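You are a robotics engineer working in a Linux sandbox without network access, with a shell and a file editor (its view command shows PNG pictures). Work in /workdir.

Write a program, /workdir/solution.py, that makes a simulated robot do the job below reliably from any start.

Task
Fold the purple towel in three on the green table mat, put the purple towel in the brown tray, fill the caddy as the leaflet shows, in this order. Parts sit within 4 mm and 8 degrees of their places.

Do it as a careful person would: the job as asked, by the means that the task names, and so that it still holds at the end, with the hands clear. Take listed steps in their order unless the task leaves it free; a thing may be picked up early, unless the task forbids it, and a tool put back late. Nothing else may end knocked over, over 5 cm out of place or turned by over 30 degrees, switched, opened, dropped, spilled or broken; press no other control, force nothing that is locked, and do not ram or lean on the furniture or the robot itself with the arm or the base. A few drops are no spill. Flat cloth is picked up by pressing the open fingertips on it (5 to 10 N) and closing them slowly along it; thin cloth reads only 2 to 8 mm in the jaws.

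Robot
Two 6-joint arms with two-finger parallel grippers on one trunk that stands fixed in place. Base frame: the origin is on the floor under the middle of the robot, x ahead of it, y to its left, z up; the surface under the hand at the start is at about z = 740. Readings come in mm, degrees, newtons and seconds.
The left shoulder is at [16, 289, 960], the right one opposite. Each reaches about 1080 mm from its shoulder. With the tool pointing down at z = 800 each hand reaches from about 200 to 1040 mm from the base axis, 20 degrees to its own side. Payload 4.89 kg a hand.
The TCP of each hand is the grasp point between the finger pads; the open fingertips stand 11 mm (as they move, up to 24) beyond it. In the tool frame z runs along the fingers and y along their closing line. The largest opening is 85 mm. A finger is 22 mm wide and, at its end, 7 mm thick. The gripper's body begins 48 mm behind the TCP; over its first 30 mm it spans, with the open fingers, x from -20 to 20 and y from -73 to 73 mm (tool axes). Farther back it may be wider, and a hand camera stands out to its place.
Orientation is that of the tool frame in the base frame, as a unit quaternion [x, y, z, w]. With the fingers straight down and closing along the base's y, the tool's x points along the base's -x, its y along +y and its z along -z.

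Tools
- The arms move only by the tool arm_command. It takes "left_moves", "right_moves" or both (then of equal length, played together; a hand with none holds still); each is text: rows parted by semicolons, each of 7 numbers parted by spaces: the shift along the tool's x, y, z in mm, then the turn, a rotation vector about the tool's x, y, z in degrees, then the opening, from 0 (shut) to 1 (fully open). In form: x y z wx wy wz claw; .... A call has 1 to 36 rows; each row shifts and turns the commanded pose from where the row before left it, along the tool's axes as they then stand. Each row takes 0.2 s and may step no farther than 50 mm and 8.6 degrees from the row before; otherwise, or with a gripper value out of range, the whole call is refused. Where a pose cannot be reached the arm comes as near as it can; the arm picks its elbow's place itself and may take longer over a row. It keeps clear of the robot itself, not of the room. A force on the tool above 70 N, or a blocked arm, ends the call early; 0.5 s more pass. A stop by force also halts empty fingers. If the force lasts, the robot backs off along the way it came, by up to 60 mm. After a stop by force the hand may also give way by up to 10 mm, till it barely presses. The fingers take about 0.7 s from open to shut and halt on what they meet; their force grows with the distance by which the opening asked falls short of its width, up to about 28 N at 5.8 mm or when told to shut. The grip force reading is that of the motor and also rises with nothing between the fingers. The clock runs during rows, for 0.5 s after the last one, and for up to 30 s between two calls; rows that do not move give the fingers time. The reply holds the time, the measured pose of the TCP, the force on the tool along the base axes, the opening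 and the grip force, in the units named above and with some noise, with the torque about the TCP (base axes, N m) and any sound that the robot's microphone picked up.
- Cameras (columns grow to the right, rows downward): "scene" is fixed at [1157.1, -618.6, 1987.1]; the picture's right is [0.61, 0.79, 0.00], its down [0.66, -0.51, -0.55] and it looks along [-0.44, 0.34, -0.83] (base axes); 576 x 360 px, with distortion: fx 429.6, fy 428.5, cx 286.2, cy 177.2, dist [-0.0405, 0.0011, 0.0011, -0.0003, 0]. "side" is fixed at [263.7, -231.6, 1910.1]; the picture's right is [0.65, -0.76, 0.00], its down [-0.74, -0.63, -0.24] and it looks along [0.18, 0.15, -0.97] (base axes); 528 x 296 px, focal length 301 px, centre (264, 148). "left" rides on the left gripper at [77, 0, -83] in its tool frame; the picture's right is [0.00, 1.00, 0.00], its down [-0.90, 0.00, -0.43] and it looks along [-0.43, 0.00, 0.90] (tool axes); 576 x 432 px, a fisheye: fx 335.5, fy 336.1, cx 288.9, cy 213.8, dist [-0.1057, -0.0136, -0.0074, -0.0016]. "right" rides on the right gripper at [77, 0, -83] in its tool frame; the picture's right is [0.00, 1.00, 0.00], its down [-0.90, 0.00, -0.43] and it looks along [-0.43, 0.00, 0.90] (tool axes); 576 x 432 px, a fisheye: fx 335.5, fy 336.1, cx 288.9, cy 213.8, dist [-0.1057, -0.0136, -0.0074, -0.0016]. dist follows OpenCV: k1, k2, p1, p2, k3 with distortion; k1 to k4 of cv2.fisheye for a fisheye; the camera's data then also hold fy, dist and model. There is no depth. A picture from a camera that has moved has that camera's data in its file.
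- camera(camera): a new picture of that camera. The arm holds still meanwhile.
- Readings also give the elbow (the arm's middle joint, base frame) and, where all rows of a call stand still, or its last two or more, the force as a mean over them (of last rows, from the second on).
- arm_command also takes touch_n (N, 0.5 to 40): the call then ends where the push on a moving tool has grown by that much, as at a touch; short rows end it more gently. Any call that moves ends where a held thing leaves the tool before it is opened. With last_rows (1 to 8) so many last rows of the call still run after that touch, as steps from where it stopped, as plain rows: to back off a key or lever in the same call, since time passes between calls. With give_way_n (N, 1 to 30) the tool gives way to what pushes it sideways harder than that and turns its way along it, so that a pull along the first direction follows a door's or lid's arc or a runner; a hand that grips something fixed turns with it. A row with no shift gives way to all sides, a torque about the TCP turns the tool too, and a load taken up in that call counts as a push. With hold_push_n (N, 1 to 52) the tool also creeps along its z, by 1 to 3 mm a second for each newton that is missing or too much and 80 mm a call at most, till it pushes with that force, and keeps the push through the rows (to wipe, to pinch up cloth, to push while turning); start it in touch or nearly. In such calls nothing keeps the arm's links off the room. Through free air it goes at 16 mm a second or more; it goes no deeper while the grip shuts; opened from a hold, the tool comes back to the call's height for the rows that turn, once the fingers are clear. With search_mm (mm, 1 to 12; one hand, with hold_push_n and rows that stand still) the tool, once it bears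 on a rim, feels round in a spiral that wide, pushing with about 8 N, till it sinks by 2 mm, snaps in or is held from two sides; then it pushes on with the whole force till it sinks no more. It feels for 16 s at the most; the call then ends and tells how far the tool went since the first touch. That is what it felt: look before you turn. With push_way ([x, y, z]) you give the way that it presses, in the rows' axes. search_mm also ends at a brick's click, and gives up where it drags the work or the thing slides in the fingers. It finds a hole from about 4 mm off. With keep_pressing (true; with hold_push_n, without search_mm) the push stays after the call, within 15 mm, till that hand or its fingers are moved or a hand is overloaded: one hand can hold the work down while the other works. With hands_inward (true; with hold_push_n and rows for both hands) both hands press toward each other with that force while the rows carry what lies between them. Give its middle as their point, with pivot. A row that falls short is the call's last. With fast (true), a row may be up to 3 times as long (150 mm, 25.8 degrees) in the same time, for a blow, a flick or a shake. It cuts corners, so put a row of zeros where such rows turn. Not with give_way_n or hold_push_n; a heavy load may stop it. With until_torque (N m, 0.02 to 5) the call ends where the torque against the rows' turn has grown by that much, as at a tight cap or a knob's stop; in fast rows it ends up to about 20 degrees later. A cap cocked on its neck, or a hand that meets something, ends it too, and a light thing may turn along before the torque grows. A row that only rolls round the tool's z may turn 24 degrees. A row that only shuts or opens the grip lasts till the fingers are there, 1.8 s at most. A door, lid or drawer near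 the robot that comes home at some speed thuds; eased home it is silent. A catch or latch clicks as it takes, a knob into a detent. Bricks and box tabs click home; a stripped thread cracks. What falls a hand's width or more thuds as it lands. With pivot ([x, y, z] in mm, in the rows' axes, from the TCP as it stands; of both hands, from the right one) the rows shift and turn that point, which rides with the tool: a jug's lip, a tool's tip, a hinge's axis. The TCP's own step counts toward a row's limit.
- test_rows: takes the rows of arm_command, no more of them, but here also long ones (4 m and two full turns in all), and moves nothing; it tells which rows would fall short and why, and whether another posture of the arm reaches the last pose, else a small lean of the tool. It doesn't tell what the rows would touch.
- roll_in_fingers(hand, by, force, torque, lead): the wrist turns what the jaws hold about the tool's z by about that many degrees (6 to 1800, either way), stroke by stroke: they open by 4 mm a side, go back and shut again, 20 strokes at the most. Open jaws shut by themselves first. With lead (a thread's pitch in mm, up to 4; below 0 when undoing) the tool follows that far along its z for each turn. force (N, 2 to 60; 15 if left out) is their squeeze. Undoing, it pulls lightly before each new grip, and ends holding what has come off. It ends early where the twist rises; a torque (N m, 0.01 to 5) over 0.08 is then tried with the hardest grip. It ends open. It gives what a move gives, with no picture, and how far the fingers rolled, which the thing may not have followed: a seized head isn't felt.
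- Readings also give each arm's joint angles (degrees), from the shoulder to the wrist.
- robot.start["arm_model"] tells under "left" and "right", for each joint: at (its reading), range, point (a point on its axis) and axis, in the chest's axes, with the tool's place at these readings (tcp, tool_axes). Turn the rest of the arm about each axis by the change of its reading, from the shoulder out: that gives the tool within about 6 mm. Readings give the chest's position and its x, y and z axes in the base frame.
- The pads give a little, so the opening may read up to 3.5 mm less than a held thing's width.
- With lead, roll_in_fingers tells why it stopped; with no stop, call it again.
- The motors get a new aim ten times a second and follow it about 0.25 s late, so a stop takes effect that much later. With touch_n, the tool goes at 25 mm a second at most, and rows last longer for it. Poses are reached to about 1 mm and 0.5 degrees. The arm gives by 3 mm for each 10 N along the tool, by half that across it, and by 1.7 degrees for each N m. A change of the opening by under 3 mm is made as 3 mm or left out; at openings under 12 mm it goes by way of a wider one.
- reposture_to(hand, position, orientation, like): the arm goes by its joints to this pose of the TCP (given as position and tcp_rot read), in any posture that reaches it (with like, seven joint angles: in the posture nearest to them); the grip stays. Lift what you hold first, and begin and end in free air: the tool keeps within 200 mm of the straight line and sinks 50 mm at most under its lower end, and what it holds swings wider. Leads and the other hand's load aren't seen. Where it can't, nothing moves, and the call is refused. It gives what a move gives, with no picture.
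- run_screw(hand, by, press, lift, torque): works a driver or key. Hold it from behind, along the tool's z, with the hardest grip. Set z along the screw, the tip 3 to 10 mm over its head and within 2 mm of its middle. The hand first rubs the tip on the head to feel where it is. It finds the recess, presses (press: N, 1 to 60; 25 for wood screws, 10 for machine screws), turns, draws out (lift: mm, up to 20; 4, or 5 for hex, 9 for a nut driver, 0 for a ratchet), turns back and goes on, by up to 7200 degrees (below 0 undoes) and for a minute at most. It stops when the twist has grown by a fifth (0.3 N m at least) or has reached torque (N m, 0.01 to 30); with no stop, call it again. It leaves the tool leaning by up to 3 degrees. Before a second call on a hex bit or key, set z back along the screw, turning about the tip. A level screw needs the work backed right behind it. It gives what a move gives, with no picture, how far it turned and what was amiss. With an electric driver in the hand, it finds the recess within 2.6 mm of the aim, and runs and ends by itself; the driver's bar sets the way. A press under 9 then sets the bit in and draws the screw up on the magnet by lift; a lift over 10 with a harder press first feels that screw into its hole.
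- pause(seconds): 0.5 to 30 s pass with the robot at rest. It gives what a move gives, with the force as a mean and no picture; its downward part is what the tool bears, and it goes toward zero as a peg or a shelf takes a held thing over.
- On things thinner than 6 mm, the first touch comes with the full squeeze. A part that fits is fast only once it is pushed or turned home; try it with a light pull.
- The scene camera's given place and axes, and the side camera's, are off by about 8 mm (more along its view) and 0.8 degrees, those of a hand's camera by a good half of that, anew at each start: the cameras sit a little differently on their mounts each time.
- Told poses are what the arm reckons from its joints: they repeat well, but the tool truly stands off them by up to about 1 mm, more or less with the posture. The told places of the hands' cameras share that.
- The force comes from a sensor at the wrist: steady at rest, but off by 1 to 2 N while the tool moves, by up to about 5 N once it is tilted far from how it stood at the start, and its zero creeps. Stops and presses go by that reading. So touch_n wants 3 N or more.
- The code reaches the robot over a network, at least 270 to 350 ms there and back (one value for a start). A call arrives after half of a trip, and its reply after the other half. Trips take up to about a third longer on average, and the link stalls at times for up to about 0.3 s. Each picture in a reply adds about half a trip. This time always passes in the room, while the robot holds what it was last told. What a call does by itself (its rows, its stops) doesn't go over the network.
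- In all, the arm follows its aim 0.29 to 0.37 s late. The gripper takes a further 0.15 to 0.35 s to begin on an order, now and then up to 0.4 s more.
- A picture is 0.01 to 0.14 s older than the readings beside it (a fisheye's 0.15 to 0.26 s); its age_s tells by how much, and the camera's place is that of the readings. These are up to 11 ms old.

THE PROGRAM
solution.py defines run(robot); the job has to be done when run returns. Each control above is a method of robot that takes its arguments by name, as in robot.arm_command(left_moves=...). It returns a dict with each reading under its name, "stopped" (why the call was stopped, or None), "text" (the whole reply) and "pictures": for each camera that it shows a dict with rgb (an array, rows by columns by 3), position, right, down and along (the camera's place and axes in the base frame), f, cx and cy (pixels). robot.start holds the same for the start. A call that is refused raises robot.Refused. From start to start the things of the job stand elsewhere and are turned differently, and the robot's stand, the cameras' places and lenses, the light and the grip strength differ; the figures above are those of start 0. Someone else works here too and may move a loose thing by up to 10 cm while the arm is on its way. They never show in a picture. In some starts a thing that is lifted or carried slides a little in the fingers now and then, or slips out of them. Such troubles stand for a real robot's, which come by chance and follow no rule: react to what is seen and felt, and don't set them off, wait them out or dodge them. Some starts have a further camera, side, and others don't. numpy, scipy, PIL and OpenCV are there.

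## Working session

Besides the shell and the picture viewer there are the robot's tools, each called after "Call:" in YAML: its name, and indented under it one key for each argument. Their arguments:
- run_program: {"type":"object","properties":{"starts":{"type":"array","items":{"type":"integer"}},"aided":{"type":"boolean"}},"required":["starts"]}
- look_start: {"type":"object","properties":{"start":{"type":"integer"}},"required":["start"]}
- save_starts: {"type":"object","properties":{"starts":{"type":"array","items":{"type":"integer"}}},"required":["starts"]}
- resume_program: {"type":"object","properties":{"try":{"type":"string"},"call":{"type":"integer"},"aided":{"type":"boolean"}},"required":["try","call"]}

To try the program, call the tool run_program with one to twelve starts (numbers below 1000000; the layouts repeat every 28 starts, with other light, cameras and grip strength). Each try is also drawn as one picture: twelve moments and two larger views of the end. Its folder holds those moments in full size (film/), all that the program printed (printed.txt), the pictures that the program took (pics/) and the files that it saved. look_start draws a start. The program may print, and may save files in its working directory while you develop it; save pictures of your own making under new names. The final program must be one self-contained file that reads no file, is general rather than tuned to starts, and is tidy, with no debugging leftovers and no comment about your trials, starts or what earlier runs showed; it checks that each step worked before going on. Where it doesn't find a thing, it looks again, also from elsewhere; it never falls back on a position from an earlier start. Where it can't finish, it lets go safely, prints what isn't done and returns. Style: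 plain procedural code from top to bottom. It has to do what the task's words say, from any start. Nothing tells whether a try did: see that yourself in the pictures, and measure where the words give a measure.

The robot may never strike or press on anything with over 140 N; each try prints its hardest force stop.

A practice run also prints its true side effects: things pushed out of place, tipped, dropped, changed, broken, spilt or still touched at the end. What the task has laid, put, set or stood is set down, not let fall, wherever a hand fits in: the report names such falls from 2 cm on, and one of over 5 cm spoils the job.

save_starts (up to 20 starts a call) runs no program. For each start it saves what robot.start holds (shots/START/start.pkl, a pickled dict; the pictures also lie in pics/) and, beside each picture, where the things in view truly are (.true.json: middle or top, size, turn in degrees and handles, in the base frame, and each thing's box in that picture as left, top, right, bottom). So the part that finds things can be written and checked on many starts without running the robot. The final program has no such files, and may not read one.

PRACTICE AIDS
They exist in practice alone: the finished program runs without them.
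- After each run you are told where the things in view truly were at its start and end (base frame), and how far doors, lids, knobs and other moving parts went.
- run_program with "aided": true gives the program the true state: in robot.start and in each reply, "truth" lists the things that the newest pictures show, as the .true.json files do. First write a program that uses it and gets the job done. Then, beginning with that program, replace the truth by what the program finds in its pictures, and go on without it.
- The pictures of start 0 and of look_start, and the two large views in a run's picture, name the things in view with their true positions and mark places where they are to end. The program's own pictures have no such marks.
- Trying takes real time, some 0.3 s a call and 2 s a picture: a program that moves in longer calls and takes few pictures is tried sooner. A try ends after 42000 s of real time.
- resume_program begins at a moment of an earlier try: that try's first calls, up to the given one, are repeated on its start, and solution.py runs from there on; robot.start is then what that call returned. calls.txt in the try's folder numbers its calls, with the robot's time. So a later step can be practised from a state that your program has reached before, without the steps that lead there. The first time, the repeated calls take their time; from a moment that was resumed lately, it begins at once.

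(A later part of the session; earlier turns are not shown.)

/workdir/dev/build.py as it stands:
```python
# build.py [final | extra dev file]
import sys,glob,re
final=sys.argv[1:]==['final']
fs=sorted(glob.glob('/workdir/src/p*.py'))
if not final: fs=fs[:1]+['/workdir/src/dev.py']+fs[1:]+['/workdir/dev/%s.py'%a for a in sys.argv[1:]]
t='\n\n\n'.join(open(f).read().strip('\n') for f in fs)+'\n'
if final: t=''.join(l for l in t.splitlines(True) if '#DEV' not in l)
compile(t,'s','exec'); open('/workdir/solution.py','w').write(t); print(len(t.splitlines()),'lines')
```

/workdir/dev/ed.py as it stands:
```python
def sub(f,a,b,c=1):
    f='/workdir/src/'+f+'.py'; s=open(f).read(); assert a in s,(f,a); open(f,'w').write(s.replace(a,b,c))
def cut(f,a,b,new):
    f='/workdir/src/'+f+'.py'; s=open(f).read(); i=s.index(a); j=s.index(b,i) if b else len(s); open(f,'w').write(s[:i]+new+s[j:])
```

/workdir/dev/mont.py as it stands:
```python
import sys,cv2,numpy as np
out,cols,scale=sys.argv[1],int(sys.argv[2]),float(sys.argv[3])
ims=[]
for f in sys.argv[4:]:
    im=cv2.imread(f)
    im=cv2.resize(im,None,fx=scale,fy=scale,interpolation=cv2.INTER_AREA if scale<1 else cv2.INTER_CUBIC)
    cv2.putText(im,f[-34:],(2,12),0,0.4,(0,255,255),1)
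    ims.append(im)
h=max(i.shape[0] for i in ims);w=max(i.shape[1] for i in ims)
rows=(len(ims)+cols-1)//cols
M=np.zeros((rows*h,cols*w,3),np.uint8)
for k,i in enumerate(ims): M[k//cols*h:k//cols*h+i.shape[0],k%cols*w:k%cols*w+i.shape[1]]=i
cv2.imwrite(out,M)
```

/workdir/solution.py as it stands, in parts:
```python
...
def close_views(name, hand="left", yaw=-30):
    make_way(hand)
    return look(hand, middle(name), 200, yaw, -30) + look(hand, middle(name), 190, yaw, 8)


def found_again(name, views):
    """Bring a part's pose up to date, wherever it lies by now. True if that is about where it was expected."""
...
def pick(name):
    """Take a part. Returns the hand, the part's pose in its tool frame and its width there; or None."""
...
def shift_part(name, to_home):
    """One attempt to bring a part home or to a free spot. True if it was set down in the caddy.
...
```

View /tmp/m.png

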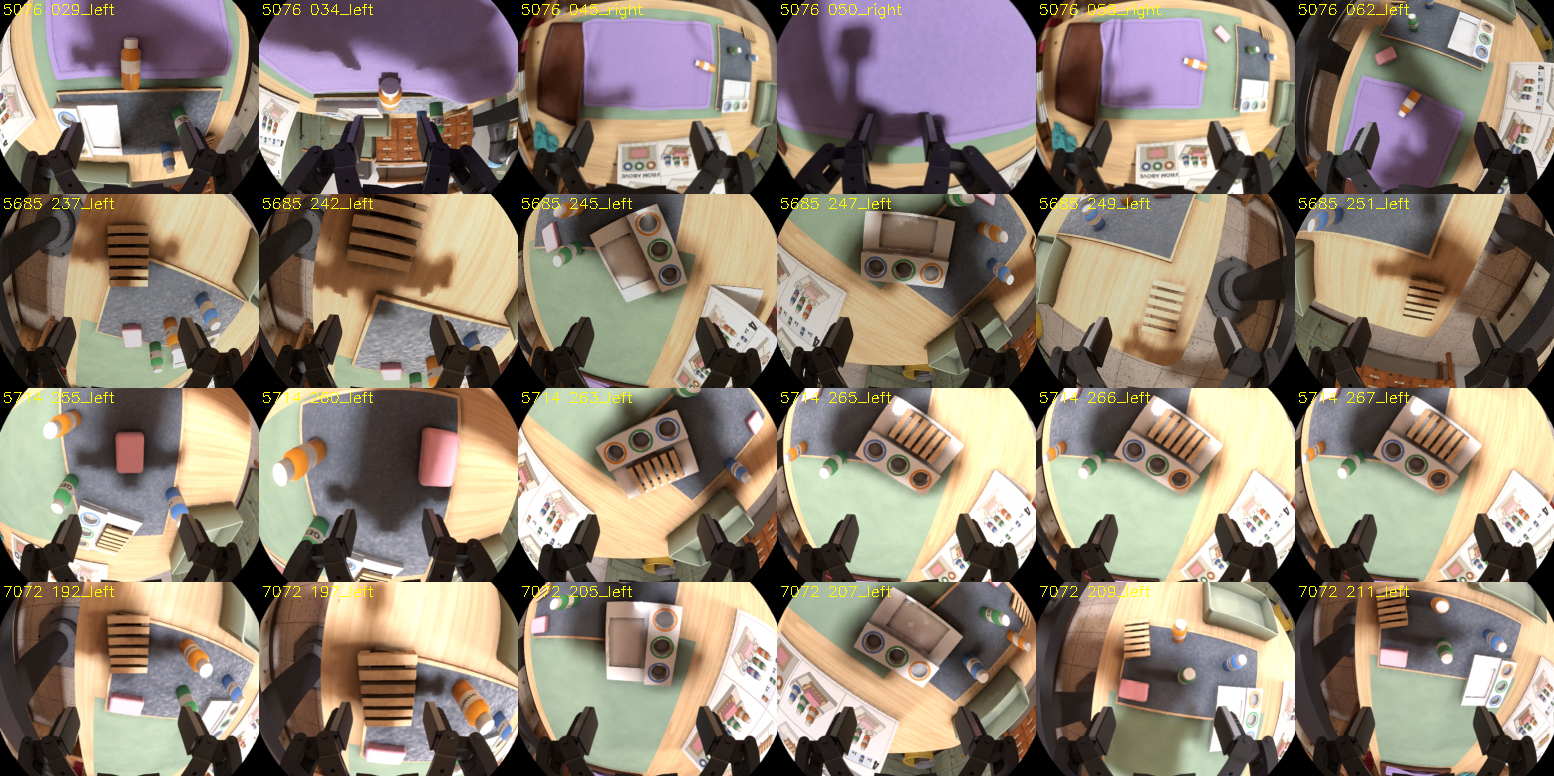

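```bash
cd /workdir && python3 dev/mont.py /tmp/m.png 7 0.38 $(ls runs/087_start5076/pics/*.png | awk -F/ '{n=substr($NF,1,3)+0; if(n>40 && n<200) print}')
```

```text
(no output)
```

View /tmp/m.png

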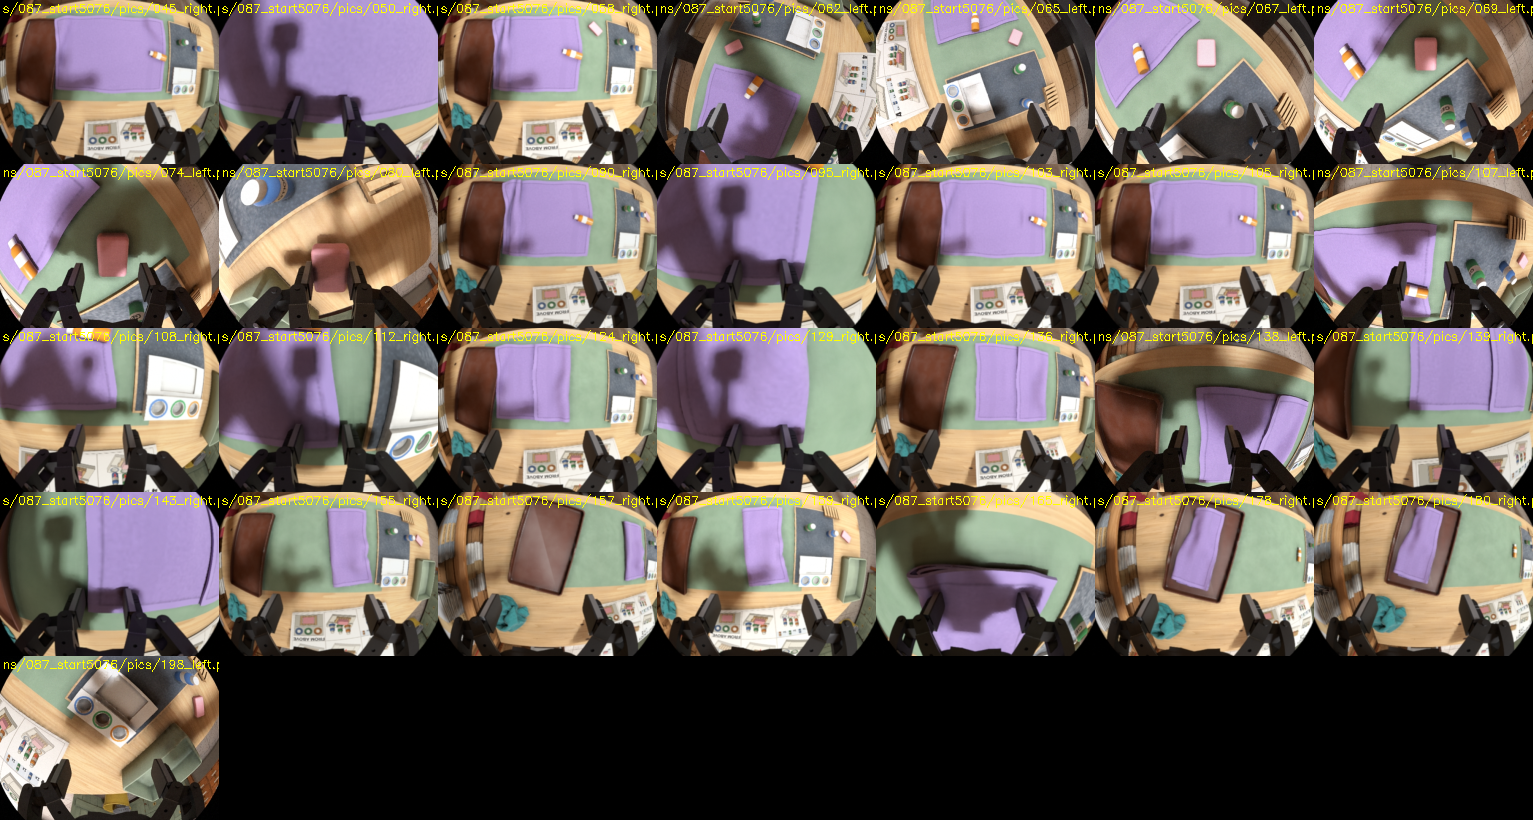

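```bash
cd /workdir && cp solution.py /tmp/solution_089.py && python3 - <<'E'
import sys
sys.path.insert(0,'dev')
from ed import sub
sub('p6_parts','''def shift_part(name, to_home):
    """One attempt to bring a part home or to a free spot. True if it was set down in the caddy.

    A part that is not upright is first righted on a free spot.
    """
    hold = pick(name)
    if not hold:
        return False
    hand, grip, closed = hold
''','''def deliver(name, hold, to_home):
    """Bring a held part home or to a free spot. True if it was set down in the caddy.

    A part that is not upright is first righted on a free spot.
    """
    hand, grip, closed = hold
''')
sub('p6_parts','''def let_go(hand):''','''def shift_part(name, to_home):
    """One attempt to move a part. True if it was set down in the caddy; if parked or lost, see where it lies now."""
    hold = pick(name)
    if not hold:
        return False
    if deliver(name, hold, to_home):
        return True
    found_again(name, close_views(name, hold[0]))
    return False


def let_go(hand):''')
E
python3 dev/build.py
```

```text
1735 lines
```

Call:
run_program:
  starts: [5076,5279,7072,5047,5134,5395]
  aided: true

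```text
start 5076: the program ran to its end; ended at 671 s after 290 calls; force stops 0; side effects: none; picture: runs/090_start5076/film.png
truly, at the start (base frame, mm): purple towel middle [554.0, -159.0, 746.0], its own corners [[405.0, -375.0, 771.0], [694.0, -387.0, 743.0], [703.0, 56.0, 744.0], [410.0, 51.0, 756.0]], 99% lying open; green table mat top [555.0, -160.0, 740.0], turned -90.0 degrees; tray top [565.0, -483.0, 745.0], turned -105.0 degrees; white soap caddy middle [658.0, 169.0, 759.0], turned -91.0 degrees; slatted drainer middle [403.0, 252.0, 753.0], turned -91.0 degrees; pink soap middle [451.0, 27.0, 749.0], turned -134.0 degrees; small orange bottle middle [575.0, 35.0, 758.0], turned -3.0 degrees; small green bottle middle [493.0, 131.0, 784.0], turned 1.0 degrees; small blue bottle middle [504.0, 229.0, 784.0], turned -136.0 degrees; caddy board middle [557.0, 172.0, 744.0], turned -91.0 degrees; brown tray middle [565.0, -483.0, 754.0], turned -105.0 degrees; green linen box middle [688.0, 373.0, 775.0], turned -89.0 degrees
truly, at the end (base frame, mm): purple towel middle [560.0, -488.0, 758.0], its own corners [[432.0, -381.0, 748.0], [715.0, -450.0, 778.0], [681.0, -582.0, 756.0], [419.0, -490.0, 750.0]], 33% lying open; green table mat top [555.0, -160.0, 740.0], turned -90.0 degrees; tray top [565.0, -483.0, 745.0], turned -105.0 degrees; white soap caddy middle [658.0, 169.0, 759.0], turned -91.0 degrees; slatted drainer middle [633.0, 170.0, 765.0], turned -91.0 degrees; pink soap middle [634.0, 170.0, 782.0], turned -91.0 degrees; small orange bottle middle [693.0, 214.0, 793.0], turned -67.0 degrees; small green bottle middle [692.0, 170.0, 793.0], turned 0.0 degrees; small blue bottle middle [691.0, 125.0, 793.0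], turned 165.0 degrees; brown tray middle [565.0, -483.0, 754.0], turned -105.0 degrees; green linen box middle [688.0, 373.0, 775.0], turned -89.0 degrees; caddy board middle [557.0, 172.0, 744.0], turned -91.0 degrees
Done: the towel lies folded in the tray and the caddy is filled.

start 5279: the program ran to its end; ended at 552 s after 241 calls; force stops 0; side effects: none; picture: runs/090_start5279/film.png
truly, at the start (base frame, mm): purple towel middle [405.0, -160.0, 743.0], its own corners [[249.0, -383.0, 744.0], [547.0, -386.0, 743.0], [552.0, 56.0, 744.0], [258.0, 59.0, 743.0]], 100% lying open; green table mat top [405.0, -160.0, 740.0], turned -90.0 degrees; tray top [404.0, -529.0, 745.0], turned -82.0 degrees; white soap caddy middle [482.0, 185.0, 759.0], turned -90.0 degrees; slatted drainer middle [249.0, 244.0, 756.0], turned -72.0 degrees; pink soap middle [318.0, 133.0, 757.0], turned 83.0 degrees; small orange bottle middle [462.0, 83.0, 762.0], turned -78.0 degrees; small green bottle middle [358.0, 195.0, 784.0], turned 97.0 degrees; small blue bottle middle [350.0, 247.0, 784.0], turned -90.0 degrees; leaflet middle [752.0, -45.0, 873.0], turned -76.0 degrees; green linen box middle [559.0, 371.0, 775.0], turned -92.0 degrees; brown tray middle [404.0, -529.0, 754.0], turned -82.0 degrees; caddy board middle [390.0, 185.0, 744.0], turned -90.0 degrees; teal t-shirt middle [740.0, -663.0, 770.0], its own corners (two of the hem, then the upper outer ends) [[686.0, -679.0, 741.0], [698.0, -617.0, 741.0], [722.0, -567.0, 741.0], [785.0, -681.0, 741.0]], the middle of its top edge [728.0, -612.0, 773.0], 21% lying open
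truly, at the end (base frame, mm): purple towel middle [397.0, -530.0, 758.0], its own corners [[238.0, -489.0, 748.0], [527.0, -443.0, 781.0], [544.0, -573.0, 756.0], [269.0, -599.0, 756.0]], 33% lying open; green table mat top [405.0, -160.0, 740.0], turned -90.0 degrees; tray top [404.0, -529.0, 745.0], turned -82.0 degrees; white soap caddy middle [482.0, 185.0, 759.0], turned -90.0 degrees; slatted drainer middle [457.0, 185.0, 765.0], turned -90.0 degrees; pink soap middle [457.0, 186.0, 782.0], turned 90.0 degrees; small orange bottle middle [516.0, 230.0, 793.0], turned -140.0 degrees; small green bottle middle [516.0, 185.0, 793.0], turned 98.0 degrees; small blue bottle middle [516.0, 140.0, 793.0], turned -149.0 degrees; brown tray middle [404.0, -529.0, 754.0], turned -82.0 degrees; green linen box middle [559.0, 371.0, 775.0], turned -92.0 degrees; caddy board middle [390.0, 185.0, 744.0], turned -90.0 degrees; teal t-shirt middle [740.0, -663.0, 770.0], its own corners (two of the hem, then the upper outer ends) [[686.0, -679.0, 741.0], [698.0, -617.0, 741.0], [722.0, -567.0, 741.0], [785.0, -681.0, 741.0]], the middle of its top edge [728.0, -612.0, 773.0], 21% lying open
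Done: the towel lies folded in the tray and the caddy is filled.

start 7072: the program ran to its end; ended at 658 s after 305 calls; force stops 0; side effects: none; picture: runs/090_start7072/film.png
truly, at the start (base frame, mm): purple towel middle [555.0, -109.0, 743.0], its own corners [[399.0, -333.0, 744.0], [697.0, -336.0, 743.0], [705.0, 106.0, 745.0], [407.0, 109.0, 742.0]], 100% lying open; green table mat top [555.0, -110.0, 740.0], turned -90.0 degrees; tray top [540.0, -508.0, 745.0], turned -94.0 degrees; white soap caddy middle [647.0, 152.0, 759.0], turned -85.0 degrees; slatted drainer middle [405.0, 286.0, 756.0], turned 102.0 degrees; pink soap middle [422.0, 180.0, 757.0], turned 0.0 degrees; small orange bottle middle [540.0, 152.0, 784.0], turned -107.0 degrees; small green bottle middle [413.0, 98.0, 781.0], turned 20.0 degrees; small blue bottle middle [604.0, 263.0, 784.0], turned -64.0 degrees; caddy board middle [540.0, 235.0, 744.0], turned -90.0 degrees; brown tray middle [540.0, -508.0, 754.0], turned -94.0 degrees; green linen box middle [634.0, 424.0, 775.0], turned -87.0 degrees; leaflet middle [912.0, 57.0, 873.0], turned -90.0 degrees; teal t-shirt middle [890.0, -613.0, 770.0], its own corners (two of the hem, then the upper outer ends) [[836.0, -629.0, 741.0], [849.0, -566.0, 741.0], [872.0, -517.0, 741.0], [935.0, -630.0, 741.0]], the middle of its top edge [878.0, -562.0, 773.0], 21% lying open
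truly, at the end (base frame, mm): purple towel middle [540.0, -509.0, 758.0], its own corners [[390.0, -438.0, 748.0], [682.0, -447.0, 778.0], [674.0, -577.0, 756.0], [396.0, -547.0, 750.0]], 33% lying open; green table mat top [555.0, -110.0, 740.0], turned -90.0 degrees; tray top [540.0, -508.0, 745.0], turned -94.0 degrees; white soap caddy middle [647.0, 152.0, 759.0], turned -85.0 degrees; slatted drainer middle [622.0, 150.0, 765.0], turned 95.0 degrees; pink soap middle [622.0, 150.0, 782.0], turned -85.0 degrees; small orange bottle middle [677.0, 200.0, 793.0], turned -161.0 degrees; small green bottle middle [681.0, 155.0, 793.0], turned 24.0 degrees; small blue bottle middle [684.0, 111.0, 793.0], turned -121.0 degrees; brown tray middle [540.0, -508.0, 754.0], turned -94.0 degrees; green linen box middle [634.0, 424.0, 775.0], turned -87.0 degrees; caddy board middle [540.0, 235.0, 744.0], turned -90.0 degrees; banded pack of pillowcases middle [478.0, -886.0, 967.0], turned 179.0 degrees; banded pack of pillowcases middle [478.0, -886.0, 932.0], turned -178.0 degrees; banded pack of pillowcases middle [478.0, -886.0, 897.0], turned -178.0 degrees
Done: the towel lies folded in the tray and the caddy is filled.

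start 5047: the program ran to its end; ended at 688 s after 322 calls; force stops 0; side effects: none; picture: runs/090_start5047/film.png
truly, at the start (base frame, mm): purple towel middle [555.0, -159.0, 743.0], its own corners [[399.0, -383.0, 744.0], [697.0, -386.0, 743.0], [705.0, 56.0, 745.0], [407.0, 59.0, 743.0]], 100% lying open; green table mat top [555.0, -160.0, 740.0], turned -90.0 degrees; tray top [545.0, -574.0, 745.0], turned -96.0 degrees; white soap caddy middle [688.0, 199.0, 759.0], turned 37.0 degrees; slatted drainer middle [395.0, 196.0, 756.0], turned -4.0 degrees; pink soap middle [422.0, 130.0, 757.0], turned 0.0 degrees; small orange bottle middle [439.0, 47.0, 781.0], turned -119.0 degrees; small green bottle middle [608.0, 26.0, 781.0], turned 111.0 degrees; small blue bottle middle [335.0, 267.0, 753.0], turned 88.0 degrees; caddy board middle [540.0, 185.0, 744.0], turned -90.0 degrees; brown tray middle [545.0, -574.0, 754.0], turned -96.0 degrees; green linen box middle [710.0, 370.0, 775.0], turned -90.0 degrees; leaflet middle [926.0, -65.0, 873.0], turned -97.0 degrees; teal t-shirt middle [890.0, -663.0, 770.0], its own corners (two of the hem, then the upper outer ends) [[836.0, -679.0, 741.0], [849.0, -616.0, 741.0], [872.0, -567.0, 741.0], [935.0, -680.0, 741.0]], the middle of its top edge [878.0, -612.0, 773.0], 21% lying open
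truly, at the end (base frame, mm): purple towel middle [543.0, -578.0, 758.0], its own corners [[393.0, -499.0, 748.0], [687.0, -517.0, 777.0], [676.0, -656.0, 759.0], [404.0, -612.0, 754.0]], 33% lying open; green table mat top [555.0, -160.0, 740.0], turned -90.0 degrees; tray top [545.0, -573.0, 745.0], turned -96.0 degrees; white soap caddy middle [687.0, 200.0, 759.0], turned 37.0 degrees; slatted drainer middle [702.0, 180.0, 765.0], turned 37.0 degrees; pink soap middle [703.0, 181.0, 782.0], turned 37.0 degrees; small orange bottle middle [631.0, 201.0, 793.0], turned -67.0 degrees; small green bottle middle [667.0, 227.0, 793.0], turned 117.0 degrees; small blue bottle middle [702.0, 254.0, 793.0], turned -63.0 degrees; brown tray middle [545.0, -573.0, 754.0], turned -96.0 degrees; green linen box middle [710.0, 370.0, 775.0], turned -90.0 degrees; caddy board middle [540.0, 185.0, 744.0], turned -90.0 degrees
Done: the towel lies folded in the tray and the caddy is filled.

start 5134: the program ran to its end; ended at 699 s after 328 calls; force stops 0; side effects: gt shampoo on the floor; picture: runs/090_start5134/film.png
truly, at the start (base frame, mm): purple towel middle [555.0, -159.0, 743.0], its own corners [[399.0, -383.0, 744.0], [697.0, -386.0, 743.0], [705.0, 56.0, 745.0], [407.0, 59.0, 743.0]], 100% lying open; green table mat top [555.0, -160.0, 740.0], turned -90.0 degrees; tray top [579.0, -542.0, 745.0], turned -84.0 degrees; white soap caddy middle [674.0, 206.0, 759.0], turned -159.0 degrees; slatted drainer middle [386.0, 88.0, 753.0], turned -77.0 degrees; pink soap middle [534.0, 27.0, 755.0], turned 73.0 degrees; small orange bottle middle [461.0, 115.0, 761.0], turned 4.0 degrees; small green bottle middle [543.0, 100.0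, 784.0], turned -172.0 degrees; small blue bottle middle [455.0, 315.0, 753.0], turned 0.0 degrees; brown tray middle [579.0, -542.0, 754.0], turned -84.0 degrees; caddy board middle [540.0, 185.0, 744.0], turned -90.0 degrees; green linen box middle [693.0, 376.0, 775.0], turned -90.0 degrees
truly, at the end (base frame, mm): purple towel middle [575.0, -559.0, 758.0], its own corners [[420.0, -500.0, 748.0], [714.0, -487.0, 776.0], [723.0, -605.0, 755.0], [440.0, -609.0, 754.0]], 32% lying open; green table mat top [555.0, -160.0, 740.0], turned -90.0 degrees; tray top [579.0, -542.0, 745.0], turned -84.0 degrees; white soap caddy middle [674.0, 206.0, 759.0], turned -159.0 degrees; slatted drainer middle [665.0, 229.0, 765.0], turned -160.0 degrees; pink soap middle [666.0, 229.0, 782.0], turned 20.0 degrees; small orange bottle middle [340.0, 48.0, 13.0], turned -87.0 degrees; small green bottle middle [685.0, 174.0, 793.0], turned 176.0 degrees; small blue bottle middle [644.0, 159.0, 793.0], turned 27.0 degrees; brown tray middle [579.0, -542.0, 754.0], turned -84.0 degrees; green linen box middle [693.0, 376.0, 775.0], turned -90.0 degrees; caddy board middle [540.0, 185.0, 744.0], turned -90.0 degrees
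Stopped because the orange bottle was not found. Not done: fill the caddy.

start 5395: the program ran to its end; ended at 645 s after 303 calls; force stops 0; side effects: none; picture: runs/090_start5395/film.png
truly, at the start (base frame, mm): purple towel middle [605.0, -209.0, 743.0], its own corners [[449.0, -433.0, 744.0], [747.0, -436.0, 743.0], [755.0, 6.0, 744.0], [457.0, 9.0, 743.0]], 100% lying open; green table mat top [605.0, -210.0, 740.0], turned -90.0 degrees; tray top [618.0, -591.0, 745.0], turned -95.0 degrees; white soap caddy middle [749.0, 98.0, 759.0], turned -109.0 degrees; slatted drainer middle [476.0, 220.0, 756.0], turned 71.0 degrees; pink soap middle [546.0, 130.0, 757.0], turned -27.0 degrees; small orange bottle middle [621.0, 1.0, 781.0], turned 153.0 degrees; small green bottle middle [469.0, 74.0, 784.0], turned 39.0 degrees; small blue bottle middle [399.0, 139.0, 753.0], turned -90.0 degrees; caddy board middle [590.0, 135.0, 744.0], turned -90.0 degrees; brown tray middle [618.0, -591.0, 754.0], turned -95.0 degrees; green linen box middle [736.0, 313.0, 775.0], turned -90.0 degrees
truly, at the end (base frame, mm): purple towel middle [621.0, -593.0, 760.0], its own corners [[482.0, -507.0, 771.0], [765.0, -544.0, 752.0], [746.0, -637.0, 754.0], [470.0, -628.0, 753.0]], 29% lying open; green table mat top [605.0, -210.0, 740.0], turned -90.0 degrees; tray top [618.0, -591.0, 745.0], turned -95.0 degrees; white soap caddy middle [750.0, 98.0, 759.0], turned -109.0 degrees; slatted drainer middle [727.0, 107.0, 767.0], turned 71.0 degrees; pink soap middle [728.0, 107.0, 784.0], turned -109.0 degrees; small orange bottle middle [799.0, 130.0, 788.0], turned -133.0 degrees; small green bottle middle [785.0, 86.0, 789.0],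 turned 35.0 degrees; small blue bottle middle [771.0, 45.0, 791.0], turned 54.0 degrees; brown tray middle [618.0, -591.0, 754.0], turned -95.0 degrees; green linen box middle [736.0, 313.0, 775.0], turned -90.0 degrees; caddy board middle [590.0, 135.0, 744.0], turned -90.0 degrees
Done: the towel lies folded in the tray and the caddy is filled.
```

```bash
cd /workdir && grep -n "CLEAR\|CARRY FAILED\|GRASP FAILED\|^PICK\|^PLACE" runs/090_start5076/log.txt | cut -c1-120 | head -14; echo; grep -n "CLEAR\|CARRY FAILED\|GRASP FAILED\|^PICK\|^PLACE\|STOPPED" runs/090_start5134/log.txt | cut -c1-150; n=$(grep -n "^PICK orange" runs/090_start5134/log.txt | head -1 | cut -d: -f1); sed -n "$n,$((n+50))p" runs/090_start5134/log.txt | cut -c1-220
```

```text
48:CLEAR ['orange']
49:PICK orange left (np.float64(16.391320141462977), array([ 0. ,  0.8, -0.6]), np.float64(87.39150176828721), (26, 48))
62:PLACE orange False [426.3 148.  748.1] [-0.  -0.6 -0.8] 89.91
79:CLEAR []
105:CLEAR ['soap']
106:PICK soap left (np.float64(16.05277078422597), array([-0.,  0., -1.]), np.float64(45.65963480282463), (36, 58))
119:PLACE soap False [506.6 329.  740.1] [-0. -0. -1.] 60.0
136:CLEAR []
276:CLEAR []
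277:PICK drainer left (np.float64(21.216515711871182), array([ 0.1, -0. , -1. ]), np.float64(-90.2064463983898), (52, 74
290:PLACE drainer True [632.9 170.5 757.2] [-0.  0. -1.] -90.76
311:PICK soap left (np.float64(17.178746757281402), array([ 0.,  0., -1.]), np.float64(59.73433446601751), (36, 58))
324:PLACE soap True [633.1 170.3 773.2] [-0. -0. -1.] 89.25
345:PICK green left (np.float64(8.04782271995133), array([-0.,  0., -1.]), np.float64(-16.90221600060837), (26, 48))

48:CLEAR ['soap', 'drainer']
49:PICK drainer left (np.float64(20.07748293000793), array([ 0.2,  0.1, -1. ]), np.float64(-75.9685366250991), (52, 74))
62:PLACE drainer False [513.5 211.5 748.1] [ 0.  0. -1.] -90.0
64:CARRY FAILED
72:CLEAR ['soap']
73:PICK soap left (np.float64(17.77025018835613), array([ 0., -0., -1.]), np.float64(-107.12812735445164), (36, 58))
86:PLACE soap False [422.5 211.6 748.1] [ 0.  0. -1.] -120.0
88:CARRY FAILED
96:CLEAR []
206:CLEAR []
207:PICK drainer left (np.float64(21.30758280375996), array([-0.,  0., -1.]), np.float64(-91.34478504699952), (52, 74))
220:PLACE drainer True [664.7 230.  757.5] [-0.  0. -1.] -159.33
241:PICK soap left (np.float64(32.59591768903012), array([-0.,  0., -1.]), np.float64(-29.948971112876478), (56, 66))
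254:PLACE soap True [664.9 229.9 773.5] [-0.  0. -1.] -69.37
275:PICK green left (np.float64(8.160935357067334), array([ 0.,  0., -1.]), np.float64(-15.48830803665832), (26, 48))
288:PLACE green True [685.5 174.9 757.3] [-0.  0. -1.] -24.52
311:PICK blue left (np.float64(16.58288583677259), array([-0. , -0.8, -0.6]), np.float64(89.78607295965736), (26, 48))
324:PLACE blue False [448.6 250.6 748.1] [ 0.   0.6 -0.8] 89.86
326:CARRY FAILED
340:PICK blue left (np.float64(16.505499628861113), array([-0. , -0.8, -0.6]), np.float64(88.81874536076393), (26, 48))
353:PLACE blue False [461.6 250.5 748.1] [-0.   0.6 -0.8] 91.73
355:CARRY FAILED
369:PICK blue left (np.float64(16.60339981625532), array([ 0. , -0.8, -0.6]), np.float64(90.04249770319149), (26, 48))
382:PLACE blue False [448.6 250.6 748.1] [ 0.   0.6 -0.8] 89.09
405:PICK blue left (np.float64(8.268371867896864), array([ 0.,  0., -1.]), np.float64(-14.145351651289191), (26, 48))
418:PLACE blue True [643.7 158.8 757.2] [-0.  0. -1.] 5.59
443:PICK orange left (np.float64(13.112100942489516), array([ 0. , -0.8, -0.6]), np.float64(-86.40126178111896), (26, 48))
504:STOPPED the orange bottle was not found
PICK orange left (np.float64(13.112100942489516), array([ 0. , -0.8, -0.6]), np.float64(-86.40126178111896), (26, 48))
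   t=613.7 l [466.   19.5 874.5] e [-1.2  0.4 -0.5] F [-1.7 -0.3 -0.1] w 84.7   
   view 83 left [0.0]
   t=616.4 l [461.2  96.5 874.5] e [-1.1  0.1 -0.5] F [-0.2 -0.1 -0.6] w 84.7   
   view 84 left [0.01]
   detect orange [(0.05, 0.95)]
   NOT FOUND orange [340.0, 48.0, 13.0]
   t=619.3 l [ 506.4  -13.  1015.1] e [-1.4  0.1 -0.7] F [-1.9 -0.5 -0.6] w 84.7   
   view 85 left [0.0]
   t=624.7 l [ 507.3  243.3 1015.8] e [-0.5 -0.2 -0. ] F [-0.7  0.6 -0.7] w 84.7   
   view 86 left [0.0]
   detect orange [(0.09, 1.0)]
   NOT FOUND orange [340.0, 48.0, 13.0]
   t=628.6 l [ 595.8  115.  1014.9] e [-1.9 -0.2 -0.9] F [-0.3  1.1 -0.7] w 84.7   
   view 87 left [0.0]
   detect orange []
   NOT FOUND orange [340.0, 48.0, 13.0]
   t=632.8 l [440.4 462.  999.8] e [ 0.5  0.1 -0.2] F [-0.8  0.1 -0.3] w 84.7   
   t=636.0 r [ 448.6 -262.1 1015. ] e [ 0.8  1.  -0.8] F [-0.2  0.3 -1. ] w 85.1   
   view 88 right [0.0]
   t=641.3 r [ 448.3   -5.7 1013.5] e [ 0.5  0.8 -2.3] F [1.7 0.  1.8] w 85.1   
   view 89 right [0.0]
   detect orange [(0.33, 1.0), (0.19, 0.87), (0.23, 0.83), (0.29, 0.8)]
   NOT FOUND orange [340.0, 48.0, 13.0]
   t=645.3 r [ 538.  -134.2 1013.5] e [ 0.3  0.6 -2.3] F [1.2 0.2 1.2] w 85.1   
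   view 90 right [0.0]
   detect orange [(0.36, 1.0), (0.39, 0.87), (0.23, 0.84), (0.18, 0.81)]
   NOT FOUND orange [340.0, 48.0, 13.0]
   t=649.5 r [ 440.4 -461.2  999.8] e [ 0.1  0.9 -0.2] F [ 0.6  0.3 -0.3] w 85.1   
   t=652.8 l [ 446.9  187.5 1015.4] e [-0.9  0.6 -0.4] F [-0.6 -0.3  0. ] w 84.7   
   view 91 left [0.0]
   t=658.2 l [ 448.1  444.  1016. ] e [0.3 0.5 0.2] F [-0.2 -0.2 -0.7] w 84.7   
   view 92 left [0.0]
   detect orange [(0.18, 1.0), (0.15, 0.97), (0.21, 0.96), (0.25, 0.95)]
   NOT FOUND orange [340.0, 48.0, 13.0]
   t=662.2 l [ 537.3  314.8 1016.2] e [-0.4 -0.4  0.4] F [-1.   0.9 -0.8] w 84.7   
   view 93 left [0.0]
   detect orange [(0.18, 1.0), (0.17, 0.97), (0.21, 0.92), (0.2, 1.0), (0.17, 0.98), (0.21, 0.92), (0.11, 0.88)]
   NOT FOUND orange [340.0, 48.0, 13.0]
   t=665.9 l [ 440.   461.7 1000.1] e [ 0.1 -0.2  0.1] F [-0.7 -0.4 -0.9] w 84.7   
   t=669.1 r [ 508.3 -511.9 1015.9] e [0.5 1.2 0.1] F [-1.1  0.7 -1.3] w 85.1   
   view 94 right [0.0]
   t=674.4 r [ 508.3 -256.  1014.1] e [ 0.5  0.5 -1.7] F [2.1 0.2 1.7] w 85.1   
   view 95 right [0.0]
   detect orange [(0.35, 1.0), (0.45, 0.95), (0.42, 0.93), (0.34, 0.84), (0.38, 1.0), (0.38, 0.98), (0.21, 0.94), (0.18, 0.93)]
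   NOT FOUND orange [340.0, 48.0, 13.0]
   t=678.6 r [ 598.2 -384.4 1014.6] e [ 0.5  0.4 -1.2] F [0.9 0.1 1.2] w 85.1   
   view 96 right [0.0]
   detect orange [(0.33, 1.0), (0.36, 0.93), (0.3, 0.93), (0.26, 0.92), (0.29, 1.0), (0.31, 0.95), (0.34, 0.91), (0.39, 0.89)]
   NOT FOUND orange [340.0, 48.0, 13.0]
   t=682.0 r [ 440.4 -461.2  999.4] e [ 0.1  0.9 -0.6] F [0.4 0.9 0. ] w 85.1   
```

```bash
cd /workdir && sed -n "28,97p" runs/090_start5134/log.txt | cut -c1-200 | grep -v detect; grep -n "orange" runs/090_start5134/log.txt | head -5 | cut -c1-150; python3 dev/mont.py /tmp/m.png 7 0.38 $(ls runs/090_start5134/pics/*.png | grep -v 000_ | sed -n 3,30p)
```

```text
   caddy again 0.92 [-0.5 -0.4  0. ]
   found caddy [673.5 206.6 759.4] tilt 1.39 yaw -159.22 ERR [-0.5  0.6  0.4] dtilt 1.39 dyaw -0.22
mount [7.69, -2.03, -0.25, -0.05, -0.05, 0.01]
   found caddy [673.5 206.6 759.7] tilt 0.74 yaw -159.4 ERR [-0.5  0.6  0.7] dtilt 0.74 dyaw -0.4
   found drainer [387.6  88.9 754.6] tilt 12.93 yaw 104.03 ERR [1.6 0.9 1.6] dtilt 1.93 dyaw 1.03
   found soap [534.6  24.4 749.6] tilt 0.22 yaw 72.87 ERR [ 0.6 -2.6 -5.4] dtilt 0.22 dyaw -0.13
   found green [542.8 100.8 786.1] tilt 0.18 yaw -0.49 ERR [-0.2  0.8  2.1] dtilt 0.18 dyaw 0
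   found blue [455.1 314.6 753.9] tilt 91.15 yaw -80.24 ERR [ 0.1 -0.4  0.9] dtilt 1.15 dyaw 0
   found orange [461.1 115.9 761.2] tilt 90.08 yaw -172.75 ERR [0.1 0.9 0.2] dtilt 0.08 dyaw 0
   found board [539.5 185.5 744.1] tilt 0.01 yaw 179.96 ERR [-0.5  0.5  0.1] dtilt 0.01 dyaw -0.04
   t=43.0 l [ 600.3  320.8 1042.9] e [0.8 0.5 0.1] F [-0.1 -1.5  0.4] w 85.1   
   view 8 left [0.0]
   found box [690.6 378.3 775. ] tilt 0.03 yaw 0.34 ERR [-2.4  2.3  0. ] dtilt 0.03 dyaw 0.34
CLEAR ['soap', 'drainer']
PICK drainer left (np.float64(20.07748293000793), array([ 0.2,  0.1, -1. ]), np.float64(-75.9685366250991), (52, 74))
   t=46.9 l [411.3  -6.9 875.3] e [ 0.4 -0.3  0.3] F [-0.1 -0.7 -0.7] w 85.1   
   view 9 left [0.0]
   t=49.7 l [392.   72.9 875. ] e [ 0.5 -0.1  0. ] F [ 0.  -0.2  0.4] w 85.1   
   view 10 left [0.01]
   found drainer [386.1  88.  752.9] tilt 11.03 yaw 103.53 ERR [ 0.1 -0.  -0.1] dtilt 0.03 dyaw 0.53
   t=53.0 l [363.1  82.9 875.4] e [0.1 0.3 0.4] F [-0.1 -1.1 -0.3] w 74.5   
   t=54.9 l [377.8  85.6 796.3] e [-0.1 -0.4 -0.3] F [-0.5 -0.5  0.4] w 74.5   
   view 11 left [0.0]
   last look 0.91 [-0.2  0.2  0. ]
   t=59.3 l [382.6  87.7 773.8] e [0.4 0.6 0.1] F [-0.9 -0.9  0. ] w 74.5 {'touch_n': 5}  
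   t=63.0 l [382.5  87.7 774. ] e [0.3 0.6 0.3] F [-0.2 -0.6  0.8] w 52.1   
PLACE drainer False [513.5 211.5 748.1] [ 0.  0. -1.] -90.0
   t=65.8 l [514.2 212.5 806.1] e [0.7 0.4 0.5] F [-0.7 -0.5  0.2] w 41.6  stopped in row 8 (left hand): the held thing left the tool; the commanded pose is now the  
CARRY FAILED
   t=70.5 l [514.3 211.9 876. ] e [ 0.1  0.1 -0.2] F [-0.6 -0.2  0. ] w 57.6   
   t=73.5 l [591.2 167.6 875.1] e [0.4 0.1 0.1] F [-0.6  0.  -0.5] w 85.1   
   view 12 left [0.0]
   t=76.2 l [532.7 201.6 891.2] e [ 0.1  0.4 -0.2] F [0.  0.  0.1] w 85.1   
   view 13 left [0.0]
   found drainer [513.7 213.2 755.7] tilt 0.37 yaw 88.66 ERR [-0.3  0.2 -0.3] dtilt 0.37 dyaw -0.34
CLEAR ['soap']
PICK soap left (np.float64(17.77025018835613), array([ 0., -0., -1.]), np.float64(-107.12812735445164), (36, 58))
   t=81.2 l [504.4 -71.4 874.3] e [-0.7 -0.3 -0.7] F [-1.  -1.3  0.4] w 85.1   
   view 14 left [0.0]
   t=84.0 l [529.8  10.2 874.6] e [-0.5 -0.3 -0.4] F [-0.8 -0.8 -0.8] w 85.1   
   view 15 left [0.01]
   found soap [534.4  27.3 754.6] tilt 0.19 yaw 72.52 ERR [ 0.4  0.3 -0.4] dtilt 0.19 dyaw -0.48
   t=86.7 l [534.7  27.2 874.3] e [-0.1 -0.3 -0.7] F [-0.9  0.3  0.1] w 58.3   
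   t=88.6 l [534.8  27.2 804.8] e [ 0.2 -0.2 -0.3] F [-0.1  0.4 -0.4] w 58.3   
   view 16 left [0.0]
   last look 0.82 [-0.2 -0.6  0. ]
   t=93.3 l [534.4  27.3 774. ] e [-0.1 -0.   0.2] F [-0.7 -0.5  0.1] w 58.3 {'touch_n': 5}  
   t=96.8 l [534.4  27.3 774. ] e [-0.1 -0.   0.2] F [-0.3 -0.3  0.3] w 35.9   
PLACE soap False [422.5 211.6 748.1] [ 0.  0. -1.] -120.0
   t=99.6 l [434.6 196.2 868.5] e [ 12.1 -15.3  63.5] F [-0.5  0.   0. ] w 25.6  stopped in row 7 (left hand): the held thing left the tool; the commanded pose is now the  
CARRY FAILED
   t=104.0 l [434.4 196.1 938.4] e [-0.1 -0.4 -0.1] F [-0.5  0.1 -1. ] w 41.6   
   t=107.6 l [508.8 153.2 929.7] e [ 0.1 -0.1  0.3] F [-0.5 -0.1 -0.8] w 85.1   
   view 17 left [0.0]
   t=110.4 l [453.1 185.3 955.8] e [-0.1 -0.1  0.1] F [-0.6 -0.7 -0.6] w 84.7   
   view 18 left [0.2, 0.07]
   found soap [510.3 115.5 756.9] tilt 0.03 yaw 60.05 ERR [ 0.3  0.5 -0.1] dtilt -179.97 dyaw 0.05
CLEAR []
   t=114.2 l [ 439.7  461.6 1000. ] e [-0.2 -0.3  0. ] F [-0.4 -1.  -0.5] w 84.7   
40:   detect orange [(0.5, 1.0), (0.51, 0.86), (0.54, 0.81), (0.51, 0.79), (0.96, 1.0), (0.65, 0.89), (0.45, 0.79), (0.95, 0.64)]
41:   found orange [461.1 115.9 761.2] tilt 90.08 yaw -172.75 ERR [0.1 0.9 0.2] dtilt 0.08 dyaw 0
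443:PICK orange left (np.float64(13.112100942489516), array([ 0. , -0.8, -0.6]), np.float64(-86.40126178111896), (26, 48))
448:   detect orange [(0.05, 0.95)]
449:   NOT FOUND orange [340.0, 48.0, 13.0]
```

View /tmp/m.png

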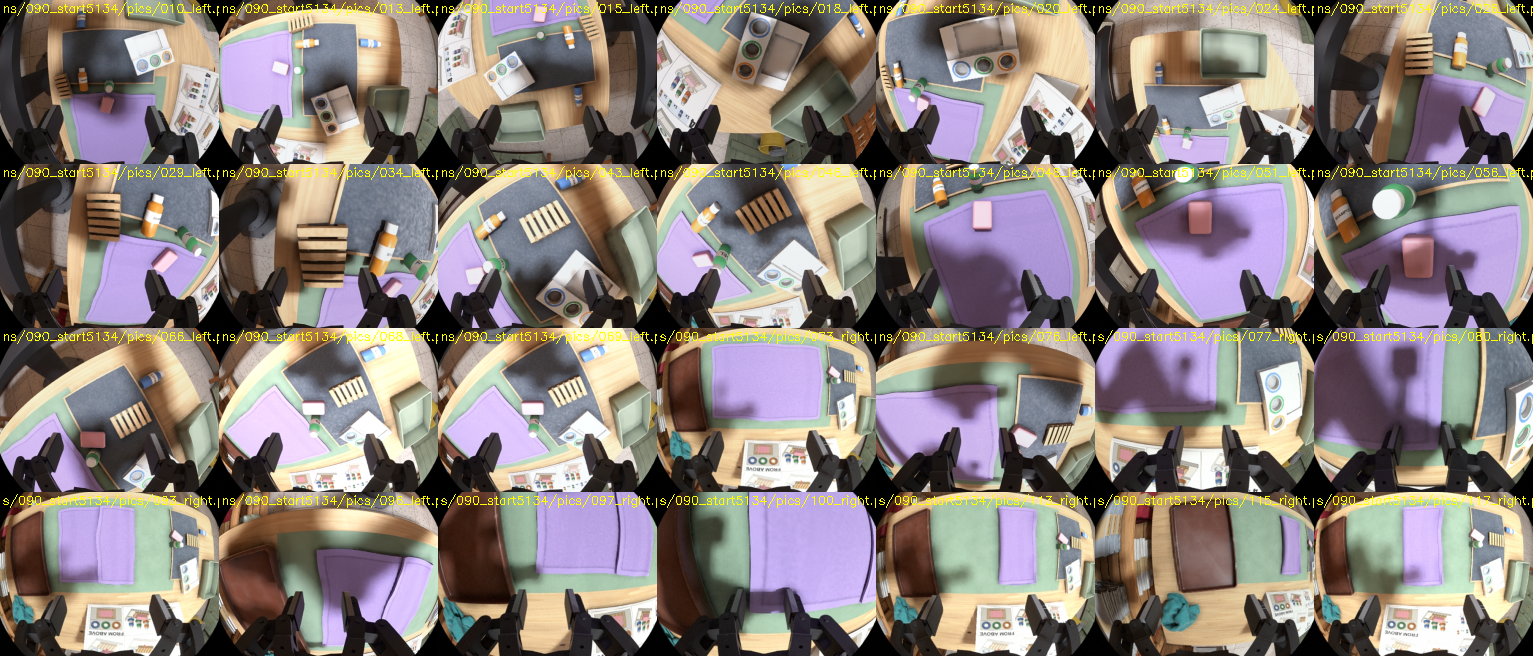

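```bash
cd /workdir && python3 dev/build.py final && awk 'length>120' solution.py; grep -c DEV solution.py; diff /tmp/solution_089.py solution.py; rm -rf /tmp/src_bak_091; cp -r src /tmp/src_bak_091
```

```text
1643 lines
0
1079,1080c1079,1080
< def shift_part(name, to_home):
<     """One attempt to bring a part home or to a free spot. True if it was set down in the caddy.
---
> def deliver(name, hold, to_home):
>     """Bring a held part home or to a free spot. True if it was set down in the caddy.
1084,1086d1083
<     hold = pick(name)
<     if not hold:
<         return False
1100a1098,1108
>     return False
> 
> 
> def shift_part(name, to_home):
>     """One attempt to move a part. True if it was set down in the caddy; if parked or lost, see where it lies now."""
>     hold = pick(name)
>     if not hold:
>         return False
>     if deliver(name, hold, to_home):
>         return True
>     found_again(name, close_views(name, hold[0]))
```

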